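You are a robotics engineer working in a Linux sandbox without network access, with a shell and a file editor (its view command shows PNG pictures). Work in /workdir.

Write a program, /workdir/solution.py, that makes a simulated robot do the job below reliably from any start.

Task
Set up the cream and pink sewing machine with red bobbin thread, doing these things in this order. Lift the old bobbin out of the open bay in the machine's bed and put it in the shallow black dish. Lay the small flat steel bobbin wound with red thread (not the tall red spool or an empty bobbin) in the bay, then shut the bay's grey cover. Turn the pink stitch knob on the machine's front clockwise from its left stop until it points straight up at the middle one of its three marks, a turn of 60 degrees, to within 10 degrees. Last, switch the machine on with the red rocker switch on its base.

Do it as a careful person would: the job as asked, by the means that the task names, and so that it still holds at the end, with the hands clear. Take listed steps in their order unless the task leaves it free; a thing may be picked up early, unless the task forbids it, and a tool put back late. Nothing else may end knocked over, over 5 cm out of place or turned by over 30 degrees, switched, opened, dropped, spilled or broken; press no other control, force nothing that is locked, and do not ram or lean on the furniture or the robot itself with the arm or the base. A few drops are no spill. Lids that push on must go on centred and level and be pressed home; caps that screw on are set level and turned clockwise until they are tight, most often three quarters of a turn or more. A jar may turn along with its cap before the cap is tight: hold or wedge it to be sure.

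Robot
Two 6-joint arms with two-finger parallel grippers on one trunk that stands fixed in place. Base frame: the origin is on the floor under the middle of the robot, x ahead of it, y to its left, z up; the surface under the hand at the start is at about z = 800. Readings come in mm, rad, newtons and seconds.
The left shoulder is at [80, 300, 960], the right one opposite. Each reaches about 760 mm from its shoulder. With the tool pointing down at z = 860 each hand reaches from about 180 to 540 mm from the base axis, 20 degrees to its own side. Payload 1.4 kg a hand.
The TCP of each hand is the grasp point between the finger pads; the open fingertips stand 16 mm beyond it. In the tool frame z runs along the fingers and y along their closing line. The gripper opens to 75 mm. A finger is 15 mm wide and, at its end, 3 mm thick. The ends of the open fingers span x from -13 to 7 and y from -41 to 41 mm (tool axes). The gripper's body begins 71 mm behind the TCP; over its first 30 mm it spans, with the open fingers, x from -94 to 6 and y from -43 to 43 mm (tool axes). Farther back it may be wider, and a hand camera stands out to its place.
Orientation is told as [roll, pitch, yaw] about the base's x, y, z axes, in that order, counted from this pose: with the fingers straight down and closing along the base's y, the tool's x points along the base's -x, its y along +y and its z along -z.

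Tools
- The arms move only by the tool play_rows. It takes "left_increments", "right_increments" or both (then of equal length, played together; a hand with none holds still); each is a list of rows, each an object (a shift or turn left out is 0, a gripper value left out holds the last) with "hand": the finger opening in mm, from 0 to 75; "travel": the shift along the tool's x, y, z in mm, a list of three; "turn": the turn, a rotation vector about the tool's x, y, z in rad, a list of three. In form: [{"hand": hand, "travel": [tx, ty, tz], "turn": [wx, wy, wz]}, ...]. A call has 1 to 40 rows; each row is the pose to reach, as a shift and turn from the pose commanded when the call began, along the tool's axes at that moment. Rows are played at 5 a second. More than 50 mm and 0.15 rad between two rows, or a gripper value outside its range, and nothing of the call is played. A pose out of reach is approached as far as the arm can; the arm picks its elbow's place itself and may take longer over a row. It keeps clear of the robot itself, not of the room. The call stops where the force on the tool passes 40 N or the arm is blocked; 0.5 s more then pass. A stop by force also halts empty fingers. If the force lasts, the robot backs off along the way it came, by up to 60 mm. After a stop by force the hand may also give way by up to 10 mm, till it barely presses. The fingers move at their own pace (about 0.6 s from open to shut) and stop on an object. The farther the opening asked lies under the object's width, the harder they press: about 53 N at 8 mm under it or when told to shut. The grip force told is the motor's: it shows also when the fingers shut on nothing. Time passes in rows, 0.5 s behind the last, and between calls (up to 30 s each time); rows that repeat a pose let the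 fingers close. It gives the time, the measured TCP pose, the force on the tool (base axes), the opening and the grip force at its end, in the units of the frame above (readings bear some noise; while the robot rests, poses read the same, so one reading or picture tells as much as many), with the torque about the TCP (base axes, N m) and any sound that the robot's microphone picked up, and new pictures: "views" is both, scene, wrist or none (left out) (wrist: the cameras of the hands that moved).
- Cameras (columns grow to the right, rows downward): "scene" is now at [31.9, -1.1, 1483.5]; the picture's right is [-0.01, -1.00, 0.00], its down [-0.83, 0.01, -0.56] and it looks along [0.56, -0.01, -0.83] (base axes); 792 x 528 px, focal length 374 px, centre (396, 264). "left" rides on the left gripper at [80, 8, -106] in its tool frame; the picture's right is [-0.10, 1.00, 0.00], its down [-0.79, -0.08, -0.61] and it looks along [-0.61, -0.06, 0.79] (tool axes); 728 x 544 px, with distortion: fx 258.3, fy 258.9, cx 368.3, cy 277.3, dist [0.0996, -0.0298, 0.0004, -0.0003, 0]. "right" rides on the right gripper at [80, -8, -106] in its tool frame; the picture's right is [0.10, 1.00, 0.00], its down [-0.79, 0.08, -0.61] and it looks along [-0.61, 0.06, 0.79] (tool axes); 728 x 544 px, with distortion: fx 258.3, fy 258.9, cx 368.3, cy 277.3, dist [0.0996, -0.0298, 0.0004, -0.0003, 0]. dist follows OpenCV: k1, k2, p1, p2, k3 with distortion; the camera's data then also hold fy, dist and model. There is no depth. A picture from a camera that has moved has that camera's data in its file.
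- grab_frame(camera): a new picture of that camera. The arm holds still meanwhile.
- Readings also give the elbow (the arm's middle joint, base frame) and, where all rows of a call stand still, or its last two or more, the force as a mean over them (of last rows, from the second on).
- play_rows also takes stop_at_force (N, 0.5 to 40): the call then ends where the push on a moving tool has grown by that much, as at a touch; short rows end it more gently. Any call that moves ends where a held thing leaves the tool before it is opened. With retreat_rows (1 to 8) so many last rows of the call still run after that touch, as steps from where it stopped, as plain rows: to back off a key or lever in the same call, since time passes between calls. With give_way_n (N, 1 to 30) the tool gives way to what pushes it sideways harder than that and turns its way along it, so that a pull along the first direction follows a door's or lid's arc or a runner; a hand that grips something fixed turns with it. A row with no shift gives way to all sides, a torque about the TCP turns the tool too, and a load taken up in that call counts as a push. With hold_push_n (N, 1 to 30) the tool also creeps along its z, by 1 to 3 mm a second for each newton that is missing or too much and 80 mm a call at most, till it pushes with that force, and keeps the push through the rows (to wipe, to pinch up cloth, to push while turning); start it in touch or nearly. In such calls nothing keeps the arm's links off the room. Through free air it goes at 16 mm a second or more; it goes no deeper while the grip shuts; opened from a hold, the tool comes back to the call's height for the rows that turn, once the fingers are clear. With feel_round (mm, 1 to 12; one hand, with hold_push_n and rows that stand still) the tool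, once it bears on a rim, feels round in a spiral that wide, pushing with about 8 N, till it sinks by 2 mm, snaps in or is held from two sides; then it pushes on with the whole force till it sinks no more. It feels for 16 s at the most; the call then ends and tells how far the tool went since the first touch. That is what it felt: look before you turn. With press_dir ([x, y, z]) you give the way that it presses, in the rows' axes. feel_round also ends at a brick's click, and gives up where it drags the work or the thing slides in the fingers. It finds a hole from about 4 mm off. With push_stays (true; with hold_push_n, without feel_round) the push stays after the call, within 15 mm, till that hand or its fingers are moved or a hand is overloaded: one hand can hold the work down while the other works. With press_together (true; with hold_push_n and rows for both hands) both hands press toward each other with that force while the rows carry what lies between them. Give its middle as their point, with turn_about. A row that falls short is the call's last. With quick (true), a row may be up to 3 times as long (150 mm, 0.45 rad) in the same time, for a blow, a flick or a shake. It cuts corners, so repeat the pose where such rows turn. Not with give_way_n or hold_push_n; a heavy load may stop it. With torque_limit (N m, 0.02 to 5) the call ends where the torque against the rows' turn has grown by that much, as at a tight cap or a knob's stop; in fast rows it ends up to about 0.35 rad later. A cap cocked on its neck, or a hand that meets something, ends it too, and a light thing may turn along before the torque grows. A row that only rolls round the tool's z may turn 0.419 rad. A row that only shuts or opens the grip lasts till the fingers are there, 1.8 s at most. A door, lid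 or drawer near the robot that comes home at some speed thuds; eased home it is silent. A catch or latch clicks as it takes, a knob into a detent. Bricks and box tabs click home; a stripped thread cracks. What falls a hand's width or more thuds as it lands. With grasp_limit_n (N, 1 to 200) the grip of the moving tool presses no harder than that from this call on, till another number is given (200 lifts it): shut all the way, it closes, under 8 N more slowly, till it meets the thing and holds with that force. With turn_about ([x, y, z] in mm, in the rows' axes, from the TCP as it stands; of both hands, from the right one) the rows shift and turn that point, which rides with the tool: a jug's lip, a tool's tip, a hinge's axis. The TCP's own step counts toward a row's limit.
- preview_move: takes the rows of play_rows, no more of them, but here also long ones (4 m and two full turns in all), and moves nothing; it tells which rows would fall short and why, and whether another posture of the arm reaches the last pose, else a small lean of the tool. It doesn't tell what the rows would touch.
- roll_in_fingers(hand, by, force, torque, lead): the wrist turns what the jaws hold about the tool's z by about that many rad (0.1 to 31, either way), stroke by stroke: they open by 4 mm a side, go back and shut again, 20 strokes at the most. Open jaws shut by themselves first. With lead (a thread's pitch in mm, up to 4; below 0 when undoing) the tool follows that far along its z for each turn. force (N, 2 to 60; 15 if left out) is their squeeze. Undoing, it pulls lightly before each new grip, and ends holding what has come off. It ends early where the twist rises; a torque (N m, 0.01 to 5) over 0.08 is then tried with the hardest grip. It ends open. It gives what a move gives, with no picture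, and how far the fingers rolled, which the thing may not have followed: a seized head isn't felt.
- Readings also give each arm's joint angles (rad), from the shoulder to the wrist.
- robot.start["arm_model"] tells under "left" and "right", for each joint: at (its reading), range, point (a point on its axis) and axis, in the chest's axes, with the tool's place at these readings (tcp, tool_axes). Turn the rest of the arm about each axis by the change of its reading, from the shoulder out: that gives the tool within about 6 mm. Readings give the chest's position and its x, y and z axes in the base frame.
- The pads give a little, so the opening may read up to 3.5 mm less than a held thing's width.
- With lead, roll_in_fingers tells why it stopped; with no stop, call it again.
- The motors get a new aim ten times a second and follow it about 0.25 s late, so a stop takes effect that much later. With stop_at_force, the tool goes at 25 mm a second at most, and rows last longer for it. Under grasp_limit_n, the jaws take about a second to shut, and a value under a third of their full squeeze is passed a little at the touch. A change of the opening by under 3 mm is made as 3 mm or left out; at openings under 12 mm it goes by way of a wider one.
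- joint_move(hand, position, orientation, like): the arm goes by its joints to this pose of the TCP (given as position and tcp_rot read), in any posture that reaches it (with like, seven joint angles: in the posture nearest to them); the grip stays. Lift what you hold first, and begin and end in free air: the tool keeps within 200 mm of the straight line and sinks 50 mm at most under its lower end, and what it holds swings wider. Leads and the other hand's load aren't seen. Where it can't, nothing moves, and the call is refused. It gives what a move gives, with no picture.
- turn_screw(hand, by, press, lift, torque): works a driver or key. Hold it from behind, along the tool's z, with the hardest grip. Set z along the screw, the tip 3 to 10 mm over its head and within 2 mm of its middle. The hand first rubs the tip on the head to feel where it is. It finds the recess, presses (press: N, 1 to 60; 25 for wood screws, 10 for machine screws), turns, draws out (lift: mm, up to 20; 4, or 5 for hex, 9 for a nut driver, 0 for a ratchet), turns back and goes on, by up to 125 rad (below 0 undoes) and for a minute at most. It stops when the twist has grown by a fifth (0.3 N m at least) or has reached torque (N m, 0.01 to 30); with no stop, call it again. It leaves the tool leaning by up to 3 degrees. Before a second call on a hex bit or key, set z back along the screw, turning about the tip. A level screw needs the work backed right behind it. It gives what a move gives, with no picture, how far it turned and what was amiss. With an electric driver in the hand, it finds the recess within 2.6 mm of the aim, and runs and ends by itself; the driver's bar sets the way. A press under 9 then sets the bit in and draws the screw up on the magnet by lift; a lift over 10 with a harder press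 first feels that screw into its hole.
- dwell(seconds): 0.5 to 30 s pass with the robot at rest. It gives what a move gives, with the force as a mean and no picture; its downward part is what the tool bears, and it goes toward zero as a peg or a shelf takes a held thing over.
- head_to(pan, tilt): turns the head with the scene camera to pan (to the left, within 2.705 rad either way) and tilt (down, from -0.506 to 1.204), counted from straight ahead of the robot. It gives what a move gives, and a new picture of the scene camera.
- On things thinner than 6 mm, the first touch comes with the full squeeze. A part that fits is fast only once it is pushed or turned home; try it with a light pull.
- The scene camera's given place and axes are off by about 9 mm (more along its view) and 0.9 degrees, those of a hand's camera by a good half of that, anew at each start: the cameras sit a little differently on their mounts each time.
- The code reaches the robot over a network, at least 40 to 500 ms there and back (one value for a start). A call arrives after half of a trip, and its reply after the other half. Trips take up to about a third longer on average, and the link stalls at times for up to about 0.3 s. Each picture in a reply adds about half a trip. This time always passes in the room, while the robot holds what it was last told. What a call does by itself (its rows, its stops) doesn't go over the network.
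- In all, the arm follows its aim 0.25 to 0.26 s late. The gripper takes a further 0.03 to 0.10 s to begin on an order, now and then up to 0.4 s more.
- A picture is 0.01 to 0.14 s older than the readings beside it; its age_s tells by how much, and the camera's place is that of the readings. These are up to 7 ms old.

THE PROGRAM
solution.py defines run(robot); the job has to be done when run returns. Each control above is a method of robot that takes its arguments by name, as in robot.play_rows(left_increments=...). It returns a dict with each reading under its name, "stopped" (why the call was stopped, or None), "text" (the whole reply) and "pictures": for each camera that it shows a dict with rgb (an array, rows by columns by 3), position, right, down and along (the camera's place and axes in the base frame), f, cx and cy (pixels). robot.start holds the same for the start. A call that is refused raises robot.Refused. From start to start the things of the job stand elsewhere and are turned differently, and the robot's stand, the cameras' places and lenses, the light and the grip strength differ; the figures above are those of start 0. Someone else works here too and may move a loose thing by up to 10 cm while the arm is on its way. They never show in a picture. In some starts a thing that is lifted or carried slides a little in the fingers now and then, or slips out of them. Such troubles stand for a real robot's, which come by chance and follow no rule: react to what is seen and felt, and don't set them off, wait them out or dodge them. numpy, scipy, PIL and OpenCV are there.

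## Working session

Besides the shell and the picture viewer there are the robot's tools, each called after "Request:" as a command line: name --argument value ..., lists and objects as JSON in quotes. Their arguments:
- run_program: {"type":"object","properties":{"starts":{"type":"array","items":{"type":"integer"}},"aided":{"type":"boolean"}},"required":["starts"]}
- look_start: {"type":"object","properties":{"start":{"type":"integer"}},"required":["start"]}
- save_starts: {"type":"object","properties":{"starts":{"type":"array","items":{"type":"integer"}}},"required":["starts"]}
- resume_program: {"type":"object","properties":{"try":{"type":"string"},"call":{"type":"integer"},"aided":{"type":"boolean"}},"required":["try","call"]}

Start 0 reads:
t: 0.0
left_position: [393.9, 301.7, 887.4]
left_tcp_rot: [0.0, 0.014, -0.002]
left_wrist_force: [-0.3, -0.5, 0.5]
left_torque: [0.0, -0.02, -0.01]
left_finger_gap: 75.0
left_grip_force: 0.1
left_joint angles: [-0.005, 0.466, 0.0, 1.621, 1.07, 1.571, -0.005]
left_elbow: [199.2, 301.2, 1196.0]
right_position: [397.3, -299.8, 884.3]
right_tcp_rot: [-0.005, 0.0, 0.011]
right_wrist_force: [-0.4, -0.1, 0.6]
right_torque: [-0.03, 0.0, 0.0]
right_finger_gap: 75.0
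right_grip_force: 0.1
right_joint angles: [0.005, 0.468, 0.0, 1.628, 1.044, 1.576, -0.005]
right_elbow: [199.1, -298.9, 1196.1]
chest position: [0.0, 0.1, 960.0]
chest axes: [[1.0, 0.0, 0.0], [0.0, 1.0, 0.0], [0.0, 0.0, 1.0]]
head pan, tilt: [-0.014, 0.981]
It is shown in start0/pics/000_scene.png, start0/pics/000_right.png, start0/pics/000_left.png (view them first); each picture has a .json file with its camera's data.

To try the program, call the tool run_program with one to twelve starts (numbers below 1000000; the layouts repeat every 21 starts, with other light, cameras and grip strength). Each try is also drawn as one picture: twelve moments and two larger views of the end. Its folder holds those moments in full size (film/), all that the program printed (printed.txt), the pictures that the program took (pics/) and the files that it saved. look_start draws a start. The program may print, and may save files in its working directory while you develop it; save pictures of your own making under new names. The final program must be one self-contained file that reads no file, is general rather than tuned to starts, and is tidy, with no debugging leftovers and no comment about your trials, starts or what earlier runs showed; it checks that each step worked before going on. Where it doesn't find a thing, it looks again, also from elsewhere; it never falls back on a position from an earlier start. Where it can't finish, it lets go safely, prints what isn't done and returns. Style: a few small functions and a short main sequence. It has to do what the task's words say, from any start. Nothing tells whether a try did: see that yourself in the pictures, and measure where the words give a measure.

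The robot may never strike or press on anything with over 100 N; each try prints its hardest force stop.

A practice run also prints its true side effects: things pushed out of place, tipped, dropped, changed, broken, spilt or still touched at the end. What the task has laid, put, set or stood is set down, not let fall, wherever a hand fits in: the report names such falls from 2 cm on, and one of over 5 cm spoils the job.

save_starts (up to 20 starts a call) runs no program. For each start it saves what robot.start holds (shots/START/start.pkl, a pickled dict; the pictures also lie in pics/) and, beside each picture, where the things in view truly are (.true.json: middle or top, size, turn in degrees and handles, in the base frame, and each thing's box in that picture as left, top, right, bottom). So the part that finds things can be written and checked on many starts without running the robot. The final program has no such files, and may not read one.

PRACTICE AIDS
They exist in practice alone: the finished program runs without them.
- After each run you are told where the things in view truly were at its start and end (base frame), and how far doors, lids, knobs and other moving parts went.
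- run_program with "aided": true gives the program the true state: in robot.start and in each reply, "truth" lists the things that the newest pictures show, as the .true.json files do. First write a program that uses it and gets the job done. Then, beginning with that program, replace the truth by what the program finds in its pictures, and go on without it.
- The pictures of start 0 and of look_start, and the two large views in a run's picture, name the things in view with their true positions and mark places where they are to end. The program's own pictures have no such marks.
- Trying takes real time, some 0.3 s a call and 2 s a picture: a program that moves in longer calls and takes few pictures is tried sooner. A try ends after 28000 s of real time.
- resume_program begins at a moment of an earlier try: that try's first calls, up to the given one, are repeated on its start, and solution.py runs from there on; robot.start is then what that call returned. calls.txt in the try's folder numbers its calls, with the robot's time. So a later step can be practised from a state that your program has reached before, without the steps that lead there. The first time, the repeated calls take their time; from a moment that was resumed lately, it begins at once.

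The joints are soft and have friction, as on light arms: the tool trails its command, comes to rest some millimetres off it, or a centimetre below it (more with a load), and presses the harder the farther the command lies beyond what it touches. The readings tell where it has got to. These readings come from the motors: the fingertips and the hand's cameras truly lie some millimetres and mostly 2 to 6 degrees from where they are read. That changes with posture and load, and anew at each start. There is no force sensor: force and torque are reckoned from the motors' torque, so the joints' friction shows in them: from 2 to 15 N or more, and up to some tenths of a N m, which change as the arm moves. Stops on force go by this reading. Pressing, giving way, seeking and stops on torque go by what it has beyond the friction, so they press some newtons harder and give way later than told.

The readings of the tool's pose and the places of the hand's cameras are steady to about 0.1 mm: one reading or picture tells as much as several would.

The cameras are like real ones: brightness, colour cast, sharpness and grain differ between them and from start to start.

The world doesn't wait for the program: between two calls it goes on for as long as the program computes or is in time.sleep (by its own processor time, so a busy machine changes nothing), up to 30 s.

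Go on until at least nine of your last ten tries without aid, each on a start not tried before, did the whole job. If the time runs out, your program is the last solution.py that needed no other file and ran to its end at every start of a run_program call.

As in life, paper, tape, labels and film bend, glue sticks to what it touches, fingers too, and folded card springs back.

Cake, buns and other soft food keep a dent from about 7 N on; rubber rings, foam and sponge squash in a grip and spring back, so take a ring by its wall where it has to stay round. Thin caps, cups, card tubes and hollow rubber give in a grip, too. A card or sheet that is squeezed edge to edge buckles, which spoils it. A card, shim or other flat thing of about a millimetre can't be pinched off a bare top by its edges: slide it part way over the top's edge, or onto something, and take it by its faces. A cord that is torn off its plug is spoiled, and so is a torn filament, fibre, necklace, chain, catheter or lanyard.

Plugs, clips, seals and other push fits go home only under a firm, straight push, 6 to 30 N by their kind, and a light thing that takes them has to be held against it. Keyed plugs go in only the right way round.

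```bash
cd /workdir; ls -laR . | head -50; cat start0/pics/*.json; python3 -c "import sys; print(sys.version)"; nproc; free -g
```

```text
.:
total 16
drwxr-xr-x  4 agent agent 4096 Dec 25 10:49 .
drwxr-xr-x 22 root  root  4096 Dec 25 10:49 ..
drwxr-xr-x  2 agent agent 4096 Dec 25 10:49 pics
drwxr-xr-x  3 agent agent 4096 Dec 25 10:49 start0

./pics:
total 8
drwxr-xr-x 2 agent agent 4096 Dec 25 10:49 .
drwxr-xr-x 4 agent agent 4096 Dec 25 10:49 ..

./start0:
total 12
drwxr-xr-x 3 agent agent 4096 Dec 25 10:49 .
drwxr-xr-x 4 agent agent 4096 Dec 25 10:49 ..
drwxr-xr-x 2 agent agent 4096 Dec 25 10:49 pics

./start0/pics:
total 1644
drwxr-xr-x 2 agent agent   4096 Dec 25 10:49 .
drwxr-xr-x 3 agent agent   4096 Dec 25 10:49 ..
-rw-r--r-- 1 agent agent    275 Jan  1  1970 000_left.json
-rw-r--r-- 1 agent agent 590783 Jan  1  1970 000_left.png
-rw-r--r-- 1 agent agent    276 Jan  1  1970 000_right.json
-rw-r--r-- 1 agent agent 447271 Jan  1  1970 000_right.png
-rw-r--r-- 1 agent agent    194 Jan  1  1970 000_scene.json
-rw-r--r-- 1 agent agent 615941 Jan  1  1970 000_scene.png
{"position": [316.1, 310.0, 995.2], "right": [0.0979, 0.9952, -0.0026], "down": [0.795, -0.0766, 0.6017], "along": [0.5986, -0.0609, -0.7987], "f": 258.3, "cx": 368.3, "cy": 277.3, "fy": 258.9, "dist": [0.0996, -0.0298, 0.0004, -0.0003, 0], "model": "radial", "age_s": 0.078}{"position": [317.3, -307.2, 990.9], "right": [-0.1078, 0.9941, -0.0071], "down": [0.7851, 0.0895, 0.6129], "along": [0.6099, 0.0605, -0.7901], "f": 258.3, "cx": 368.3, "cy": 277.3, "fy": 258.9, "dist": [0.0996, -0.0298, 0.0004, -0.0003, 0], "model": "radial", "age_s": 0.095}{"position": [31.9, -1.1, 1483.5], "right": [-0.0143, -0.9999, 0.0], "down": [-0.831, 0.0119, -0.5561], "along": [0.5561, -0.0079, -0.8311], "f": 374.0, "cx": 396.0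, "cy": 264.0, "age_s": 0.087}3.13.15 (main, Aug  5 2026, 12:25:43) [GCC 15.3.0]
2
               total        used        free      shared  buff/cache   available
Mem:               3           0           3           0           0           3
Swap:              0           0           0
```

View /workdir/start0/pics/000_scene.png

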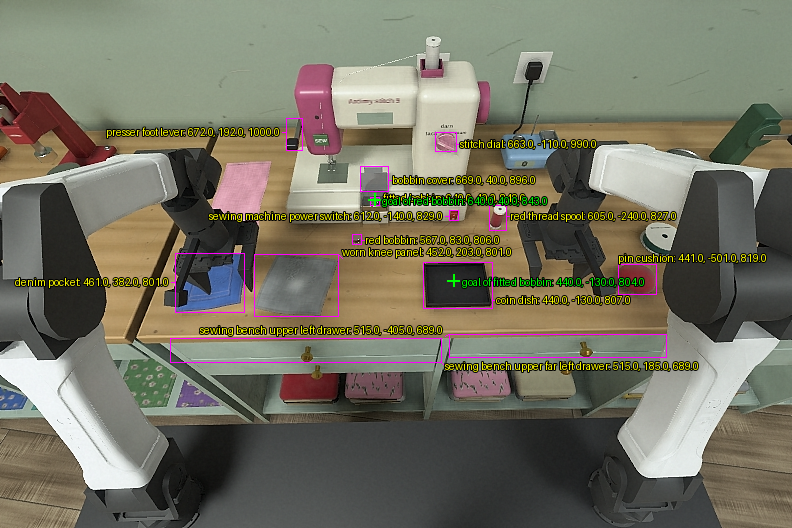

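View /workdir/start0/pics/000_right.png

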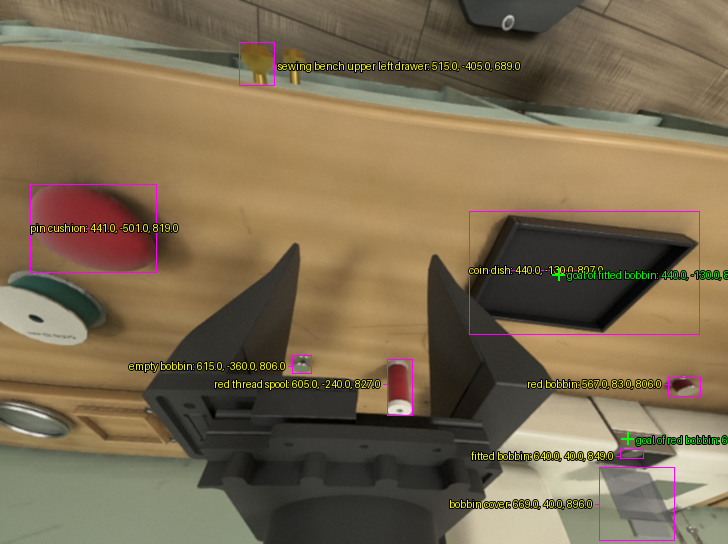

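View /workdir/start0/pics/000_left.png

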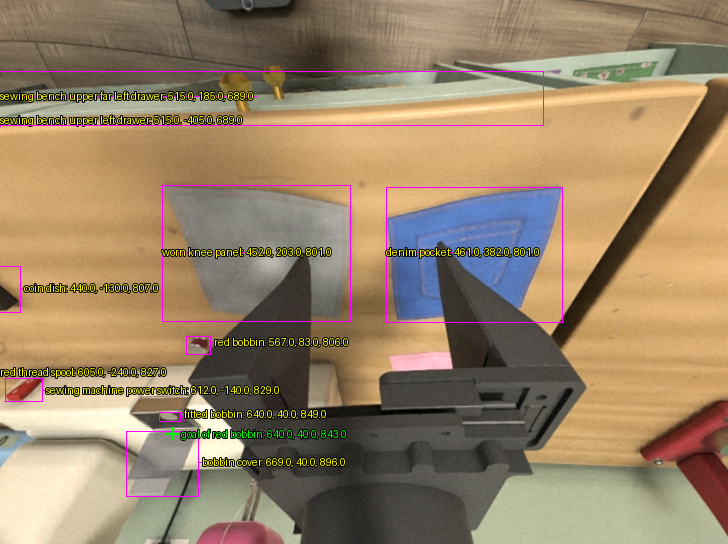

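Request:
save_starts --starts '[0,1,2,3,4,5,6,7,8,9,10,11,12,13,14,15,16,17,18,19]'

```text
shots/0: start.pkl, pics/000_scene.true.json, pics/000_right.true.json, pics/000_left.true.json
shots/1: start.pkl, pics/000_scene.true.json, pics/000_right.true.json, pics/000_left.true.json
shots/2: start.pkl, pics/000_scene.true.json, pics/000_right.true.json, pics/000_left.true.json
shots/3: start.pkl, pics/000_scene.true.json, pics/000_right.true.json, pics/000_left.true.json
shots/4: start.pkl, pics/000_scene.true.json, pics/000_right.true.json, pics/000_left.true.json
shots/5: start.pkl, pics/000_scene.true.json, pics/000_right.true.json, pics/000_left.true.json
shots/6: start.pkl, pics/000_scene.true.json, pics/000_right.true.json, pics/000_left.true.json
shots/7: start.pkl, pics/000_scene.true.json, pics/000_right.true.json, pics/000_left.true.json
shots/8: start.pkl, pics/000_scene.true.json, pics/000_right.true.json, pics/000_left.true.json
shots/9: start.pkl, pics/000_scene.true.json, pics/000_right.true.json, pics/000_left.true.json
shots/10: start.pkl, pics/000_scene.true.json, pics/000_right.true.json, pics/000_left.true.json
shots/11: start.pkl, pics/000_scene.true.json, pics/000_right.true.json, pics/000_left.true.json
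shots/12: start.pkl, pics/000_scene.true.json, pics/000_right.true.json, pics/000_left.true.json
shots/13: start.pkl, pics/000_scene.true.json, pics/000_right.true.json, pics/000_left.true.json
shots/14: start.pkl, pics/000_scene.true.json, pics/000_right.true.json, pics/000_left.true.json
shots/15: start.pkl, pics/000_scene.true.json, pics/000_right.true.json, pics/000_left.true.json
shots/16: start.pkl, pics/000_scene.true.json, pics/000_right.true.json, pics/000_left.true.json
shots/17: start.pkl, pics/000_scene.true.json, pics/000_right.true.json, pics/000_left.true.json
shots/18: start.pkl, pics/000_scene.true.json, pics/000_right.true.json, pics/000_left.true.json
shots/19: start.pkl, pics/000_scene.true.json, pics/000_right.true.json, pics/000_left.true.json
```

```bash
cd /workdir; cat shots/0/pics/000_scene.true.json; echo; python3 -c "
import pickle
s=pickle.load(open('shots/0/start.pkl','rb'))
for k,v in s.items():
    if k=='pictures':
        for c,p in v.items(): print(c,{a:(b if a!='rgb' else b.shape) for a,b in p.items()})
    else: print(k,repr(v))
"
```

```text
{"time_s": 0.0, "things": [{"name": "fitted bobbin", "centre": [640.0, 40.0, 849.0], "size": [21.0, 21.0, 12.0], "yaw": 90.0, "tilt": 0, "foot_top_z": [843.0, 854.0], "box": [370, 197, 379, 205]}, {"name": "coin dish", "top": [440.0, -130.0, 804.0], "size": [118.0, 88.0], "yaw": 90.0}, {"name": "red bobbin", "centre": [567.0, 83.0, 806.0], "size": [21.0, 21.0, 12.0], "yaw": 25.0, "tilt": 0, "foot_top_z": [800.0, 811.0], "box": [352, 234, 361, 244]}, {"name": "bobbin bay", "top": [640.0, 40.0, 843.0], "size": [52.0, 42.0], "yaw": -90.0}, {"name": "bobbin cover", "centre": [669.0, 40.0, 896.0], "handles": [[674.0, 40.0, 916.0]], "moves": "turns", "axis": [0.0, 1.0, 0.0], "pivot": [662.0, 40.0, 862.0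], "now": 100.0, "shut_open": [0.0, 100.0], "box": [360, 166, 388, 191]}, {"name": "stitch dial", "centre": [663.0, -110.0, 990.0], "handles": [[656.0, -110.0, 990.0]], "moves": "turns", "axis": [1.0, 0.0, 0.0], "pivot": [670.0, -110.0, 990.0], "now": 0.0, "shut_open": [0.0, 120.0], "box": [435, 132, 456, 151]}, {"name": "sewing machine power switch", "centre": [612.0, -140.0, 829.0], "handles": [[607.0, -140.0, 828.0]], "moves": "turns", "axis": [0.0, 1.0, 0.0], "pivot": [615.0, -140.0, 830.0], "now": -12.0, "shut_open": [-12.0, 12.0], "box": [449, 210, 458, 220]}, {"name": "denim pocket", "centre": [461.0, 382.0, 801.0], "corners": [[390.0, 439.0, 801.0], [408.0, 312.0, 801.0], [535.0, 324.0, 801.0], [518.0, 451.0, 801.0]], "top_z": 803.0, "own_corners": [[535.0, 324.0, 801.0], [518.0, 451.0, 801.0], [390.0, 439.0, 801.0], [408.0, 312.0, 801.0]], "lies_open": 1.0, "box": [175, 253, 244, 312]}, {"name": "worn knee panel", "centre": [452.0, 203.0, 801.0], "corners": [[376.0, 146.0, 801.0], [511.0, 121.0, 801.0], [531.0, 258.0, 801.0], [396.0, 282.0, 801.0]], "top_z": 804.0, "own_corners": [[511.0, 121.0, 801.0], [531.0, 258.0, 801.0], [396.0, 282.0, 801.0], [376.0, 146.0, 801.0]], "lies_open": 1.0, "box": [254, 254, 338, 316]}, {"name": "coin dish", "centre": [440.0, -130.0, 807.0], "size": [130.0, 100.0, 14.0], "yaw": 90.0, "tilt": 0, "foot_top_z": [800.0, 814.0], "box": [423, 262, 492, 308]}, {"name": "pin cushion", "centre": [441.0, -501.0, 819.0], "corners": [[413.0, -524.0, 818.0], [465.0, -528.0, 817.0], [469.0, -479.0, 818.0], [422.0, -474.0, 816.0]], "top_z": 839.0, "box": [618, 264, 656, 294]}, {"name": "red thread spool", "centre": [605.0, -240.0, 827.0], "size": [27.0, 27.0, 55.0], "yaw": -90.0, "tilt": 0, "foot_top_z": [800.0, 855.0], "box": [489, 205, 506, 230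]}, {"name": "empty bobbin", "centre": [615.0, -360.0, 806.0], "size": [21.0, 21.0, 12.0], "yaw": -90.0, "tilt": 0, "foot_top_z": [800.0, 811.0]}, {"name": "sewing bench upper left drawer", "centre": [515.0, -405.0, 689.0], "handles": [[325.0, -405.0, 710.0]], "moves": "slides", "axis": [-1.0, 0.0, 0.0], "now": 0.0, "shut_open": [0.0, 328.0], "box": [449, 334, 666, 357]}, {"name": "sewing bench upper far left drawer", "centre": [515.0, 185.0, 689.0], "handles": [[325.0, 185.0, 710.0]], "moves": "slides", "axis": [-1.0, 0.0, 0.0], "now": 0.0, "shut_open": [0.0, 328.0], "box": [170, 338, 441, 362]}, {"name": "presser foot lever", "centre": [672.0, 192.0, 1000.0], "handles": [[653.0, 195.0, 1000.0]], "moves": "turns", "axis": [0.0, -1.0, 0.0], "pivot": [730.0, 188.0, 1000.0], "now": 0.2, "shut_open": [0.0, 50.0], "box": [286, 118, 302, 150]}]}
stopped None
text 't: 0.0\nleft_position: [393.9, 301.7, 887.4]\nleft_tcp_rot: [0.0, 0.014, -0.002]\nleft_wrist_force: [-0.3, -0.5, 0.5]\nleft_torque: [0.0, -0.02, -0.01]\nleft_finger_gap: 75.0\nleft_grip_force: 0.1\nleft_joint angles: [-0.005, 0.466, 0.0, 1.621, 1.07, 1.571, -0.005]\nleft_elbow: [199.2, 301.2, 1196.0]\nright_position: [397.3, -299.8, 884.3]\nright_tcp_rot: [-0.005, 0.0, 0.011]\nright_wrist_force: [-0.4, -0.1, 0.6]\nright_torque: [-0.03, 0.0, 0.0]\nright_finger_gap: 75.0\nright_grip_force: 0.1\nright_joint angles: [0.005, 0.468, 0.0, 1.628, 1.044, 1.576, -0.005]\nright_elbow: [199.1, -298.9, 1196.1]\nchest position: [0.0, 0.1, 960.0]\nchest axes: [[1.0, 0.0, 0.0], [0.0, 1.0, 0.0], [0.0, 0.0, 1.0]]\nhead pan, tilt: [-0.014, 0.981]'
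t 0.0
left_position [393.9, 301.7, 887.4]
left_tcp_rot [0.0, 0.014, -0.002]
left_wrist_force [-0.3, -0.5, 0.5]
left_torque [0.0, -0.02, -0.01]
left_finger_gap 75.0
left_grip_force 0.1
left_joint angles [-0.005, 0.466, 0.0, 1.621, 1.07, 1.571, -0.005]
left_elbow [199.2, 301.2, 1196.0]
right_position [397.3, -299.8, 884.3]
right_tcp_rot [-0.005, 0.0, 0.011]
right_wrist_force [-0.4, -0.1, 0.6]
right_torque [-0.03, 0.0, 0.0]
right_finger_gap 75.0
right_grip_force 0.1
right_joint angles [0.005, 0.468, 0.0, 1.628, 1.044, 1.576, -0.005]
right_elbow [199.1, -298.9, 1196.1]
chest position [0.0, 0.1, 960.0]
chest axes [[1.0, 0.0, 0.0], [0.0, 1.0, 0.0], [0.0, 0.0, 1.0]]
head pan, tilt [-0.014, 0.981]
scene {'position': array([ 3.1900e+01, -1.1000e+00,  1.4835e+03]), 'right': array([-0.0143, -0.9999,  0.    ]), 'down': array([-0.831 ,  0.0119, -0.5561]), 'along': array([ 0.5561, -0.0079, -0.8311]), 'f': 374.0, 'cx': 396.0, 'cy': 264.0, 'age_s': 0.087, 'rgb': (528, 792, 3)}
right {'position': array([ 317.3, -307.2,  990.9]), 'right': array([-0.1078,  0.9941, -0.0071]), 'down': array([0.7851, 0.0895, 0.6129]), 'along': array([ 0.6099,  0.0605, -0.7901]), 'f': 258.3, 'cx': 368.3, 'cy': 277.3, 'fy': 258.9, 'dist': array([ 0.0996, -0.0298,  0.0004, -0.0003,  0.    ]), 'model': 'radial', 'age_s': 0.095, 'rgb': (544, 728, 3)}
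left {'position': array([316.1, 310. , 995.2]), 'right': array([ 0.0979,  0.9952, -0.0026]), 'down': array([ 0.795 , -0.0766,  0.6017]), 'along': array([ 0.5986, -0.0609, -0.7987]), 'f': 258.3, 'cx': 368.3, 'cy': 277.3, 'fy': 258.9, 'dist': array([ 0.0996, -0.0298,  0.0004, -0.0003,  0.    ]), 'model': 'radial', 'age_s': 0.078, 'rgb': (544, 728, 3)}
arm_model {'left': {'at': [-0.00436, 0.46635, 0.0, 1.62071, 1.06901, 1.57027, -0.00541], 'range': [[-2.58309, 3.01942], [-1.53589, 2.05949], [0.0, 0.0], [0.03491, 3.05433], [-1.53589, 1.53589], [0.03491, 3.10669], [-2.05949, 2.05949]], 'point': [[60.0, 300.0, -40.9], [80.0, 300.1, 0.0], [80.0, 300.1, 0.0], [198.7, 300.6, 235.8], [441.4, 301.7, 167.0], [479.8, 301.9, 92.5], [439.8, 301.7, 57.8]], 'axis': [[0.0, 0.0, -1.0], [-0.0044, 1.0, 0.0], [0.0, 0.0, 0.0], [-0.0044, 1.0, 0.0], [-0.0044, 1.0, 0.0], [0.9999, 0.0044, -0.0145], [0.0145, 0.0005, 0.9999]], 'slides': [False, False, False, False, False, False, False], 'tcp': [393.9, 301.6, -72.6], 'tool_axes': [[-0.9999, 0.0009, 0.0145], [0.0009, 1.0, -0.0005], [-0.0145, -0.0005, -0.9999]]}, 'right': {'at': [0.00489, 0.4681, 0.0, 1.62839, 1.04458, 1.5769, -0.00471], 'range': [[-2.58309, 3.01942], [-1.53589, 2.05949], [0.0, 0.0], [0.03491, 3.05433], [-1.53589, 1.53589], [0.03491, 3.10669], [-2.05949, 2.05949]], 'point': [[60.0, -300.0, -40.9], [80.0, -299.9, 0.0], [80.0, -299.9, 0.0], [199.1, -299.3, 235.6], [441.1, -298.1, 164.6], [480.7, -298.0, 90.6], [441.2, -298.4, 55.3]], 'axis': [[0.0, 0.0, 1.0], [-0.0048, 1.0, 0.0], [0.0, 0.0, 0.0], [-0.0048, 1.0, 0.0], [-0.0048, 1.0, 0.0], [-1.0, -0.0048, -0.0006], [0.0007, -0.006, -1.0]], 'slides': [False, False, False, False, False, False, False], 'tcp': [397.3, -299.6, -75.7], 'tool_axes': [[-1.0, -0.0096, -0.0006], [-0.0096, 0.9999, -0.0061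], [0.0007, -0.006, -1.0]]}}
```

Request:
save_starts --starts '[20,21,22,23,24,25,26,27,28,29,30,31,32,33,34,35,36,37,38,39]'

```text
shots/20: start.pkl, pics/000_scene.true.json, pics/000_right.true.json, pics/000_left.true.json
shots/21: start.pkl, pics/000_scene.true.json, pics/000_right.true.json, pics/000_left.true.json
shots/22: start.pkl, pics/000_scene.true.json, pics/000_right.true.json, pics/000_left.true.json
shots/23: start.pkl, pics/000_scene.true.json, pics/000_right.true.json, pics/000_left.true.json
shots/24: start.pkl, pics/000_scene.true.json, pics/000_right.true.json, pics/000_left.true.json
shots/25: start.pkl, pics/000_scene.true.json, pics/000_right.true.json, pics/000_left.true.json
shots/26: start.pkl, pics/000_scene.true.json, pics/000_right.true.json, pics/000_left.true.json
shots/27: start.pkl, pics/000_scene.true.json, pics/000_right.true.json, pics/000_left.true.json
shots/28: start.pkl, pics/000_scene.true.json, pics/000_right.true.json, pics/000_left.true.json
shots/29: start.pkl, pics/000_scene.true.json, pics/000_right.true.json, pics/000_left.true.json
shots/30: start.pkl, pics/000_scene.true.json, pics/000_right.true.json, pics/000_left.true.json
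shots/31: start.pkl, pics/000_scene.true.json, pics/000_right.true.json, pics/000_left.true.json
shots/32: start.pkl, pics/000_scene.true.json, pics/000_right.true.json, pics/000_left.true.json
shots/33: start.pkl, pics/000_scene.true.json, pics/000_right.true.json, pics/000_left.true.json
shots/34: start.pkl, pics/000_scene.true.json, pics/000_right.true.json, pics/000_left.true.json
shots/35: start.pkl, pics/000_scene.true.json, pics/000_right.true.json, pics/000_left.true.json
shots/36: start.pkl, pics/000_scene.true.json, pics/000_right.true.json, pics/000_left.true.json
shots/37: start.pkl, pics/000_scene.true.json, pics/000_right.true.json, pics/000_left.true.json
shots/38: start.pkl, pics/000_scene.true.json, pics/000_right.true.json, pics/000_left.true.json
shots/39: start.pkl, pics/000_scene.true.json, pics/000_right.true.json, pics/000_left.true.json
```

```bash
cd /workdir; mkdir -p dev; cat > dev/tab.py <<'E'
import json,pickle,numpy as np
for s in range(40):
    T={}
    for c in ['scene','left','right']:
        for t in json.load(open(f'shots/{s}/pics/000_{c}.true.json'))['things']:
            k=t['name']+('_top' if 'top' in t else '')
            T.setdefault(k,t)
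    st=pickle.load(open(f'shots/{s}/start.pkl','rb'))
    g=lambda n,k='centre': T[n].get(k) if n in T else None
    print(s,'bay',g('bobbin bay_top','top'),g('bobbin bay_top','yaw'),'old',g('fitted bobbin'),'red',g('red bobbin'),'dish',g('coin dish'),g('coin dish','yaw'),g('coin dish','size'),'empty',g('empty bobbin'),'spool',g('red thread spool'))
    print('    dial',g('stitch dial'),g('stitch dial','axis'),g('stitch dial','now'),'sw',g('sewing machine power switch'),'cover',g('bobbin cover'),g('bobbin cover','now'), st['head pan, tilt'], [k for k in T if k not in ['fitted bobbin','coin dish_top','red bobbin','bobbin bay_top','bobbin cover','stitch dial','sewing machine power switch','coin dish','red thread spool','empty bobbin']and 'drawer' not in k])
E
python3 dev/tab.py
python3 -c "
from PIL import Image
for k in range(2):
    im=Image.new('RGB',(792*2,528*3))
    for i in range(6):
        im.paste(Image.open(f'shots/{1+k*6+i}/pics/000_scene.png'),(792*(i%2),528*(i//2)))
    im.save(f'dev/m{k}.png')
"
```

```text
0 bay [640.0, 40.0, 843.0] -90.0 old [640.0, 40.0, 849.0] red [567.0, 83.0, 806.0] dish [440.0, -130.0, 807.0] 90.0 [130.0, 100.0, 14.0] empty [615.0, -360.0, 806.0] spool [605.0, -240.0, 827.0]
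    dial [663.0, -110.0, 990.0] [1.0, 0.0, 0.0] 0.0 sw [612.0, -140.0, 829.0] cover [669.0, 40.0, 896.0] 100.0 [-0.014, 0.981] ['denim pocket', 'worn knee panel', 'pin cushion', 'presser foot lever']
1 bay [590.0, 90.0, 843.0] -90.0 old [590.0, 90.0, 849.0] red [451.0, 51.0, 806.0] dish [390.0, -80.0, 807.0] 90.0 [130.0, 100.0, 14.0] empty [565.0, -310.0, 806.0] spool [555.0, -190.0, 827.0]
    dial [613.0, -60.0, 990.0] [1.0, 0.0, 0.0] 0.0 sw [562.0, -90.0, 829.0] cover [619.0, 90.0, 896.0] 100.0 [0.084, 0.88] ['worn knee panel', 'denim pocket', 'pin cushion']
2 bay [540.0, -10.0, 843.0] -90.0 old [540.0, -10.0, 849.0] red [415.0, -86.0, 806.0] dish [340.0, -180.0, 807.0] 90.0 [130.0, 100.0, 14.0] empty [515.0, -450.0, 806.0] spool [505.0, -290.0, 827.0]
    dial [563.0, -160.0, 990.0] [1.0, 0.0, 0.0] 0.0 sw [512.0, -190.0, 829.0] cover [569.0, -10.0, 896.0] 100.0 [-0.391, 0.953] ['denim pocket', 'worn knee panel', 'skirt hem panel', 'presser foot lever']
3 bay [540.0, 40.0, 843.0] -90.0 old [540.0, 40.0, 849.0] red [475.0, 88.0, 806.0] dish [340.0, -130.0, 807.0] 90.0 [130.0, 100.0, 14.0] empty [515.0, -360.0, 806.0] spool [505.0, -240.0, 827.0]
    dial [563.0, -110.0, 990.0] [1.0, 0.0, 0.0] 0.0 sw [512.0, -140.0, 829.0] cover [569.0, 40.0, 896.0] 100.0 [-0.045, 0.988] ['denim pocket', 'worn knee panel', 'pin cushion', 'presser foot lever']
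4 bay [540.0, 40.0, 843.0] -90.0 old [540.0, 40.0, 849.0] red [282.0, 89.0, 806.0] dish [340.0, -130.0, 807.0] 90.0 [130.0, 100.0, 14.0] empty [515.0, -360.0, 806.0] spool [505.0, -240.0, 827.0]
    dial [563.0, -110.0, 990.0] [1.0, 0.0, 0.0] 0.0 sw [512.0, -140.0, 829.0] cover [569.0, 40.0, 896.0] 100.0 [0.297, 1.152] ['denim pocket', 'worn knee panel', 'pin cushion', 'presser foot lever']
5 bay [540.0, 40.0, 843.0] -90.0 old [540.0, 40.0, 849.0] red [412.0, 42.0, 806.0] dish [340.0, -130.0, 807.0] 90.0 [130.0, 100.0, 14.0] empty [515.0, -360.0, 806.0] spool [505.0, -240.0, 827.0]
    dial [563.0, -110.0, 990.0] [1.0, 0.0, 0.0] 0.0 sw [512.0, -140.0, 829.0] cover [569.0, 40.0, 896.0] 100.0 [0.115, 0.902] ['denim pocket', 'worn knee panel', 'pin cushion', 'presser foot lever']
6 bay [540.0, 40.0, 843.0] -90.0 old [540.0, 40.0, 849.0] red [362.0, -10.0, 806.0] dish [340.0, -130.0, 807.0] 90.0 [130.0, 100.0, 14.0] empty [515.0, -360.0, 806.0] spool [505.0, -240.0, 827.0]
    dial [563.0, -110.0, 990.0] [1.0, 0.0, 0.0] 0.0 sw [512.0, -140.0, 829.0] cover [569.0, 40.0, 896.0] 100.0 [0.267, 1.028] ['denim pocket', 'worn knee panel', 'pin cushion', 'presser foot lever']
7 bay [540.0, -10.0, 843.0] -90.0 old [540.0, -10.0, 849.0] red [405.0, 51.0, 806.0] dish [340.0, -180.0, 807.0] 90.0 [130.0, 100.0, 14.0] empty [515.0, -450.0, 806.0] spool [505.0, -290.0, 827.0]
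    dial [563.0, -160.0, 990.0] [1.0, 0.0, 0.0] 0.0 sw [512.0, -190.0, 829.0] cover [569.0, -10.0, 896.0] 100.0 [-0.445, 0.93] ['denim pocket', 'worn knee panel', 'skirt hem panel', 'presser foot lever']
8 bay [590.0, 190.0, 843.0] -90.0 old [590.0, 190.0, 849.0] red [361.0, 221.0, 806.0] dish None None None empty [565.0, -250.0, 806.0] spool None
    dial [613.0, 40.0, 990.0] [1.0, 0.0, 0.0] 0.0 sw [562.0, 10.0, 829.0] cover [619.0, 190.0, 896.0] 100.0 [0.353, 0.955] ['pin cushion', 'worn knee panel', 'stock ribbon reel', 'denim pocket', 'sewing machine sew key']
9 bay [540.0, 40.0, 843.0] -90.0 old [540.0, 40.0, 849.0] red [416.0, 10.0, 806.0] dish [340.0, -130.0, 807.0] 90.0 [130.0, 100.0, 14.0] empty [515.0, -360.0, 806.0] spool [505.0, -240.0, 827.0]
    dial [563.0, -110.0, 990.0] [1.0, 0.0, 0.0] 0.0 sw [512.0, -140.0, 829.0] cover [569.0, 40.0, 896.0] 100.0 [-0.478, 0.833] ['denim pocket', 'worn knee panel', 'pin cushion', 'presser foot lever']
10 bay [540.0, 40.0, 843.0] -90.0 old [540.0, 40.0, 849.0] red [445.0, 80.0, 806.0] dish [340.0, -130.0, 807.0] 90.0 [130.0, 100.0, 14.0] empty [515.0, -360.0, 806.0] spool [505.0, -240.0, 827.0]
    dial [563.0, -110.0, 990.0] [1.0, 0.0, 0.0] 0.0 sw [512.0, -140.0, 829.0] cover [569.0, 40.0, 896.0] 100.0 [0.016, 0.915] ['denim pocket', 'worn knee panel', 'pin cushion', 'presser foot lever']
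11 bay [540.0, -10.0, 843.0] -90.0 old [540.0, -10.0, 849.0] red [336.0, -11.0, 806.0] dish [340.0, -180.0, 807.0] 90.0 [130.0, 100.0, 14.0] empty [515.0, -450.0, 806.0] spool [505.0, -290.0, 827.0]
    dial [563.0, -160.0, 990.0] [1.0, 0.0, 0.0] 0.0 sw [512.0, -190.0, 829.0] cover [569.0, -10.0, 896.0] 100.0 [0.009, 1.033] ['denim pocket', 'worn knee panel', 'skirt hem panel', 'presser foot lever']
12 bay [540.0, 40.0, 843.0] -90.0 old [540.0, 40.0, 849.0] red [455.0, 34.0, 806.0] dish [340.0, -130.0, 807.0] 90.0 [130.0, 100.0, 14.0] empty [515.0, -360.0, 806.0] spool [505.0, -240.0, 827.0]
    dial [563.0, -110.0, 990.0] [1.0, 0.0, 0.0] 0.0 sw [512.0, -140.0, 829.0] cover [569.0, 40.0, 896.0] 100.0 [0.154, 1.121] ['denim pocket', 'worn knee panel', 'pin cushion', 'presser foot lever']
13 bay [590.0, 40.0, 843.0] -90.0 old [590.0, 40.0, 849.0] red [509.0, -37.0, 806.0] dish [390.0, -130.0, 807.0] 90.0 [130.0, 100.0, 14.0] empty [565.0, -360.0, 806.0] spool [555.0, -240.0, 827.0]
    dial [613.0, -110.0, 990.0] [1.0, 0.0, 0.0] 0.0 sw [562.0, -140.0, 829.0] cover [619.0, 40.0, 896.0] 100.0 [-0.454, 1.035] ['denim pocket', 'worn knee panel', 'pin cushion', 'presser foot lever']
14 bay [540.0, -10.0, 843.0] -90.0 old [540.0, -10.0, 849.0] red [315.0, 56.0, 806.0] dish [340.0, -180.0, 807.0] 90.0 [130.0, 100.0, 14.0] empty [515.0, -450.0, 806.0] spool [505.0, -290.0, 827.0]
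    dial [563.0, -160.0, 990.0] [1.0, 0.0, 0.0] 0.0 sw [512.0, -190.0, 829.0] cover [569.0, -10.0, 896.0] 100.0 [-0.562, 1.121] ['denim pocket', 'worn knee panel', 'skirt hem panel', 'pin cushion']
15 bay [590.0, 90.0, 843.0] -90.0 old [590.0, 90.0, 849.0] red [534.0, 118.0, 806.0] dish [390.0, -80.0, 807.0] 90.0 [130.0, 100.0, 14.0] empty [565.0, -310.0, 806.0] spool [555.0, -190.0, 827.0]
    dial [613.0, -60.0, 990.0] [1.0, 0.0, 0.0] 0.0 sw [562.0, -90.0, 829.0] cover [619.0, 90.0, 896.0] 100.0 [0.251, 0.794] ['worn knee panel', 'denim pocket', 'pin cushion']
16 bay [540.0, 40.0, 843.0] -90.0 old [540.0, 40.0, 849.0] red [390.0, 71.0, 806.0] dish [340.0, -130.0, 807.0] 90.0 [130.0, 100.0, 14.0] empty [515.0, -360.0, 806.0] spool [505.0, -240.0, 827.0]
    dial [563.0, -110.0, 990.0] [1.0, 0.0, 0.0] 0.0 sw [512.0, -140.0, 829.0] cover [569.0, 40.0, 896.0] 100.0 [0.171, 0.949] ['denim pocket', 'worn knee panel', 'pin cushion', 'presser foot lever']
17 bay [540.0, 40.0, 843.0] -90.0 old [540.0, 40.0, 849.0] red [269.0, 30.0, 806.0] dish [340.0, -130.0, 807.0] 90.0 [130.0, 100.0, 14.0] empty [515.0, -360.0, 806.0] spool [505.0, -240.0, 827.0]
    dial [563.0, -110.0, 990.0] [1.0, 0.0, 0.0] 0.0 sw [512.0, -140.0, 829.0] cover [569.0, 40.0, 896.0] 100.0 [0.044, 0.894] ['denim pocket', 'worn knee panel', 'pin cushion', 'presser foot lever']
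18 bay [540.0, 40.0, 843.0] -90.0 old [540.0, 40.0, 849.0] red [405.0, 99.0, 806.0] dish [340.0, -130.0, 807.0] 90.0 [130.0, 100.0, 14.0] empty [515.0, -360.0, 806.0] spool [505.0, -240.0, 827.0]
    dial [563.0, -110.0, 990.0] [1.0, 0.0, 0.0] 0.0 sw [512.0, -140.0, 829.0] cover [569.0, 40.0, 896.0] 100.0 [0.304, 0.991] ['denim pocket', 'worn knee panel', 'pin cushion', 'presser foot lever']
19 bay [590.0, 90.0, 843.0] -90.0 old [590.0, 90.0, 849.0] red [325.0, 59.0, 806.0] dish [390.0, -80.0, 807.0] 90.0 [130.0, 100.0, 14.0] empty [565.0, -310.0, 806.0] spool [555.0, -190.0, 827.0]
    dial [613.0, -60.0, 990.0] [1.0, 0.0, 0.0] 0.0 sw [562.0, -90.0, 829.0] cover [619.0, 90.0, 896.0] 100.0 [-0.201, 0.806] ['worn knee panel', 'denim pocket', 'pin cushion']
20 bay [640.0, 40.0, 843.0] -90.0 old [640.0, 40.0, 849.0] red [487.0, 1.0, 806.0] dish [440.0, -130.0, 807.0] 90.0 [130.0, 100.0, 14.0] empty [615.0, -360.0, 806.0] spool [605.0, -240.0, 827.0]
    dial [663.0, -110.0, 990.0] [1.0, 0.0, 0.0] 0.0 sw [612.0, -140.0, 829.0] cover [669.0, 40.0, 896.0] 100.0 [-0.464, 0.873] ['denim pocket', 'worn knee panel', 'pin cushion', 'presser foot lever']
21 bay [640.0, 40.0, 843.0] -90.0 old [640.0, 40.0, 849.0] red [567.0, 83.0, 806.0] dish [440.0, -130.0, 807.0] 90.0 [130.0, 100.0, 14.0] empty [615.0, -360.0, 806.0] spool [605.0, -240.0, 827.0]
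    dial [663.0, -110.0, 990.0] [1.0, 0.0, 0.0] 0.0 sw [612.0, -140.0, 829.0] cover [669.0, 40.0, 896.0] 100.0 [0.195, 1.012] ['denim pocket', 'worn knee panel', 'pin cushion', 'presser foot lever']
22 bay [590.0, 90.0, 843.0] -90.0 old [590.0, 90.0, 849.0] red [451.0, 51.0, 806.0] dish [390.0, -80.0, 807.0] 90.0 [130.0, 100.0, 14.0] empty [565.0, -310.0, 806.0] spool [555.0, -190.0, 827.0]
    dial [613.0, -60.0, 990.0] [1.0, 0.0, 0.0] 0.0 sw [562.0, -90.0, 829.0] cover [619.0, 90.0, 896.0] 100.0 [0.037, 0.824] ['worn knee panel', 'denim pocket', 'pin cushion']
23 bay [540.0, -10.0, 843.0] -90.0 old [540.0, -10.0, 849.0] red [415.0, -86.0, 806.0] dish [340.0, -180.0, 807.0] 90.0 [130.0, 100.0, 14.0] empty [515.0, -410.0, 806.0] spool [505.0, -290.0, 827.0]
    dial [563.0, -160.0, 990.0] [1.0, 0.0, 0.0] 0.0 sw [512.0, -190.0, 829.0] cover [569.0, -10.0, 896.0] 100.0 [-0.182, 0.944] ['denim pocket', 'worn knee panel', 'skirt hem panel']
24 bay [540.0, 40.0, 843.0] -90.0 old [540.0, 40.0, 849.0] red [475.0, 88.0, 806.0] dish [340.0, -130.0, 807.0] 90.0 [130.0, 100.0, 14.0] empty [515.0, -360.0, 806.0] spool [505.0, -240.0, 827.0]
    dial [563.0, -110.0, 990.0] [1.0, 0.0, 0.0] 0.0 sw [512.0, -140.0, 829.0] cover [569.0, 40.0, 896.0] 100.0 [-0.513, 0.979] ['denim pocket', 'worn knee panel', 'pin cushion', 'presser foot lever']
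25 bay [540.0, 40.0, 843.0] -90.0 old [540.0, 40.0, 849.0] red [282.0, 89.0, 806.0] dish [340.0, -130.0, 807.0] 90.0 [130.0, 100.0, 14.0] empty [515.0, -360.0, 806.0] spool [505.0, -240.0, 827.0]
    dial [563.0, -110.0, 990.0] [1.0, 0.0, 0.0] 0.0 sw [512.0, -140.0, 829.0] cover [569.0, 40.0, 896.0] 100.0 [0.323, 1.134] ['denim pocket', 'worn knee panel', 'pin cushion', 'presser foot lever']
26 bay [540.0, 40.0, 843.0] -90.0 old [540.0, 40.0, 849.0] red [412.0, 42.0, 806.0] dish [340.0, -130.0, 807.0] 90.0 [130.0, 100.0, 14.0] empty [515.0, -360.0, 806.0] spool [505.0, -240.0, 827.0]
    dial [563.0, -110.0, 990.0] [1.0, 0.0, 0.0] 0.0 sw [512.0, -140.0, 829.0] cover [569.0, 40.0, 896.0] 100.0 [-0.103, 0.84] ['denim pocket', 'worn knee panel', 'pin cushion', 'presser foot lever']
27 bay [540.0, 40.0, 843.0] -90.0 old [540.0, 40.0, 849.0] red [362.0, -10.0, 806.0] dish [340.0, -130.0, 807.0] 90.0 [130.0, 100.0, 14.0] empty [515.0, -360.0, 806.0] spool [505.0, -240.0, 827.0]
    dial [563.0, -110.0, 990.0] [1.0, 0.0, 0.0] 0.0 sw [512.0, -140.0, 829.0] cover [569.0, 40.0, 896.0] 100.0 [0.255, 0.998] ['denim pocket', 'worn knee panel', 'pin cushion', 'presser foot lever']
28 bay [540.0, -10.0, 843.0] -90.0 old [540.0, -10.0, 849.0] red [405.0, 51.0, 806.0] dish [340.0, -180.0, 807.0] 90.0 [130.0, 100.0, 14.0] empty [515.0, -450.0, 806.0] spool [505.0, -290.0, 827.0]
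    dial [563.0, -160.0, 990.0] [1.0, 0.0, 0.0] 0.0 sw [512.0, -190.0, 829.0] cover [569.0, -10.0, 896.0] 100.0 [-0.4, 0.836] ['denim pocket', 'worn knee panel', 'skirt hem panel', 'presser foot lever']
29 bay [590.0, 190.0, 843.0] -90.0 old [590.0, 190.0, 849.0] red [361.0, 221.0, 806.0] dish None None None empty [565.0, -250.0, 806.0] spool None
    dial [613.0, 40.0, 990.0] [1.0, 0.0, 0.0] 0.0 sw [562.0, 10.0, 829.0] cover [619.0, 190.0, 896.0] 100.0 [0.37, 0.981] ['pin cushion', 'worn knee panel', 'stock ribbon reel', 'denim pocket', 'sewing machine sew key']
30 bay [540.0, 40.0, 843.0] -90.0 old [540.0, 40.0, 849.0] red [416.0, 10.0, 806.0] dish [340.0, -130.0, 807.0] 90.0 [130.0, 100.0, 14.0] empty [515.0, -360.0, 806.0] spool [505.0, -240.0, 827.0]
    dial [563.0, -110.0, 990.0] [1.0, 0.0, 0.0] 0.0 sw [512.0, -140.0, 829.0] cover [569.0, 40.0, 896.0] 100.0 [-0.323, 0.929] ['denim pocket', 'worn knee panel', 'pin cushion', 'presser foot lever']
31 bay [540.0, 40.0, 843.0] -90.0 old [540.0, 40.0, 849.0] red [445.0, 80.0, 806.0] dish [340.0, -130.0, 807.0] 90.0 [130.0, 100.0, 14.0] empty [515.0, -360.0, 806.0] spool [505.0, -240.0, 827.0]
    dial [563.0, -110.0, 990.0] [1.0, 0.0, 0.0] 0.0 sw [512.0, -140.0, 829.0] cover [569.0, 40.0, 896.0] 100.0 [0.253, 1.016] ['denim pocket', 'worn knee panel', 'pin cushion', 'presser foot lever']
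32 bay [540.0, -10.0, 843.0] -90.0 old [540.0, -10.0, 849.0] red [336.0, -11.0, 806.0] dish [340.0, -180.0, 807.0] 90.0 [130.0, 100.0, 14.0] empty [515.0, -450.0, 806.0] spool [505.0, -290.0, 827.0]
    dial [563.0, -160.0, 990.0] [1.0, 0.0, 0.0] 0.0 sw [512.0, -190.0, 829.0] cover [569.0, -10.0, 896.0] 100.0 [-0.127, 0.888] ['denim pocket', 'worn knee panel', 'skirt hem panel', 'presser foot lever']
33 bay [540.0, 40.0, 843.0] -90.0 old [540.0, 40.0, 849.0] red [455.0, 34.0, 806.0] dish [340.0, -130.0, 807.0] 90.0 [130.0, 100.0, 14.0] empty [515.0, -360.0, 806.0] spool [505.0, -240.0, 827.0]
    dial [563.0, -110.0, 990.0] [1.0, 0.0, 0.0] 0.0 sw [512.0, -140.0, 829.0] cover [569.0, 40.0, 896.0] 100.0 [-0.262, 0.817] ['denim pocket', 'worn knee panel', 'pin cushion', 'presser foot lever']
34 bay [590.0, 40.0, 843.0] -90.0 old [590.0, 40.0, 849.0] red [509.0, -37.0, 806.0] dish [390.0, -130.0, 807.0] 90.0 [130.0, 100.0, 14.0] empty [565.0, -360.0, 806.0] spool [555.0, -240.0, 827.0]
    dial [613.0, -110.0, 990.0] [1.0, 0.0, 0.0] 0.0 sw [562.0, -140.0, 829.0] cover [619.0, 40.0, 896.0] 100.0 [-0.339, 0.915] ['denim pocket', 'worn knee panel', 'pin cushion', 'presser foot lever']
35 bay [540.0, -10.0, 843.0] -90.0 old [540.0, -10.0, 849.0] red [315.0, 56.0, 806.0] dish [340.0, -180.0, 807.0] 90.0 [130.0, 100.0, 14.0] empty [515.0, -450.0, 806.0] spool [505.0, -290.0, 827.0]
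    dial [563.0, -160.0, 990.0] [1.0, 0.0, 0.0] 0.0 sw [512.0, -190.0, 829.0] cover [569.0, -10.0, 896.0] 100.0 [0.068, 0.836] ['denim pocket', 'worn knee panel', 'skirt hem panel', 'presser foot lever']
36 bay [590.0, 90.0, 843.0] -90.0 old [590.0, 90.0, 849.0] red [534.0, 118.0, 806.0] dish [390.0, -80.0, 807.0] 90.0 [130.0, 100.0, 14.0] empty [565.0, -310.0, 806.0] spool [555.0, -190.0, 827.0]
    dial [613.0, -60.0, 990.0] [1.0, 0.0, 0.0] 0.0 sw [562.0, -90.0, 829.0] cover [619.0, 90.0, 896.0] 100.0 [0.22, 1.03] ['worn knee panel', 'denim pocket', 'pin cushion']
37 bay [540.0, 40.0, 843.0] -90.0 old [540.0, 40.0, 849.0] red [390.0, 71.0, 806.0] dish [340.0, -130.0, 807.0] 90.0 [130.0, 100.0, 14.0] empty [515.0, -360.0, 806.0] spool [505.0, -240.0, 827.0]
    dial [563.0, -110.0, 990.0] [1.0, 0.0, 0.0] 0.0 sw [512.0, -140.0, 829.0] cover [569.0, 40.0, 896.0] 100.0 [-0.377, 1.012] ['denim pocket', 'worn knee panel', 'pin cushion', 'presser foot lever']
38 bay [540.0, 40.0, 843.0] -90.0 old [540.0, 40.0, 849.0] red [269.0, 30.0, 806.0] dish [340.0, -130.0, 807.0] 90.0 [130.0, 100.0, 14.0] empty [515.0, -360.0, 806.0] spool [505.0, -240.0, 827.0]
    dial [563.0, -110.0, 990.0] [1.0, 0.0, 0.0] 0.0 sw [512.0, -140.0, 829.0] cover [569.0, 40.0, 896.0] 100.0 [0.155, 1.018] ['denim pocket', 'worn knee panel', 'pin cushion', 'presser foot lever']
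39 bay [540.0, 40.0, 843.0] -90.0 old [540.0, 40.0, 849.0] red [405.0, 99.0, 806.0] dish [340.0, -130.0, 807.0] 90.0 [130.0, 100.0, 14.0] empty [515.0, -360.0, 806.0] spool [505.0, -240.0, 827.0]
    dial [563.0, -110.0, 990.0] [1.0, 0.0, 0.0] 0.0 sw [512.0, -140.0, 829.0] cover [569.0, 40.0, 896.0] 100.0 [-0.291, 0.915] ['denim pocket', 'worn knee panel', 'pin cushion', 'presser foot lever']
```

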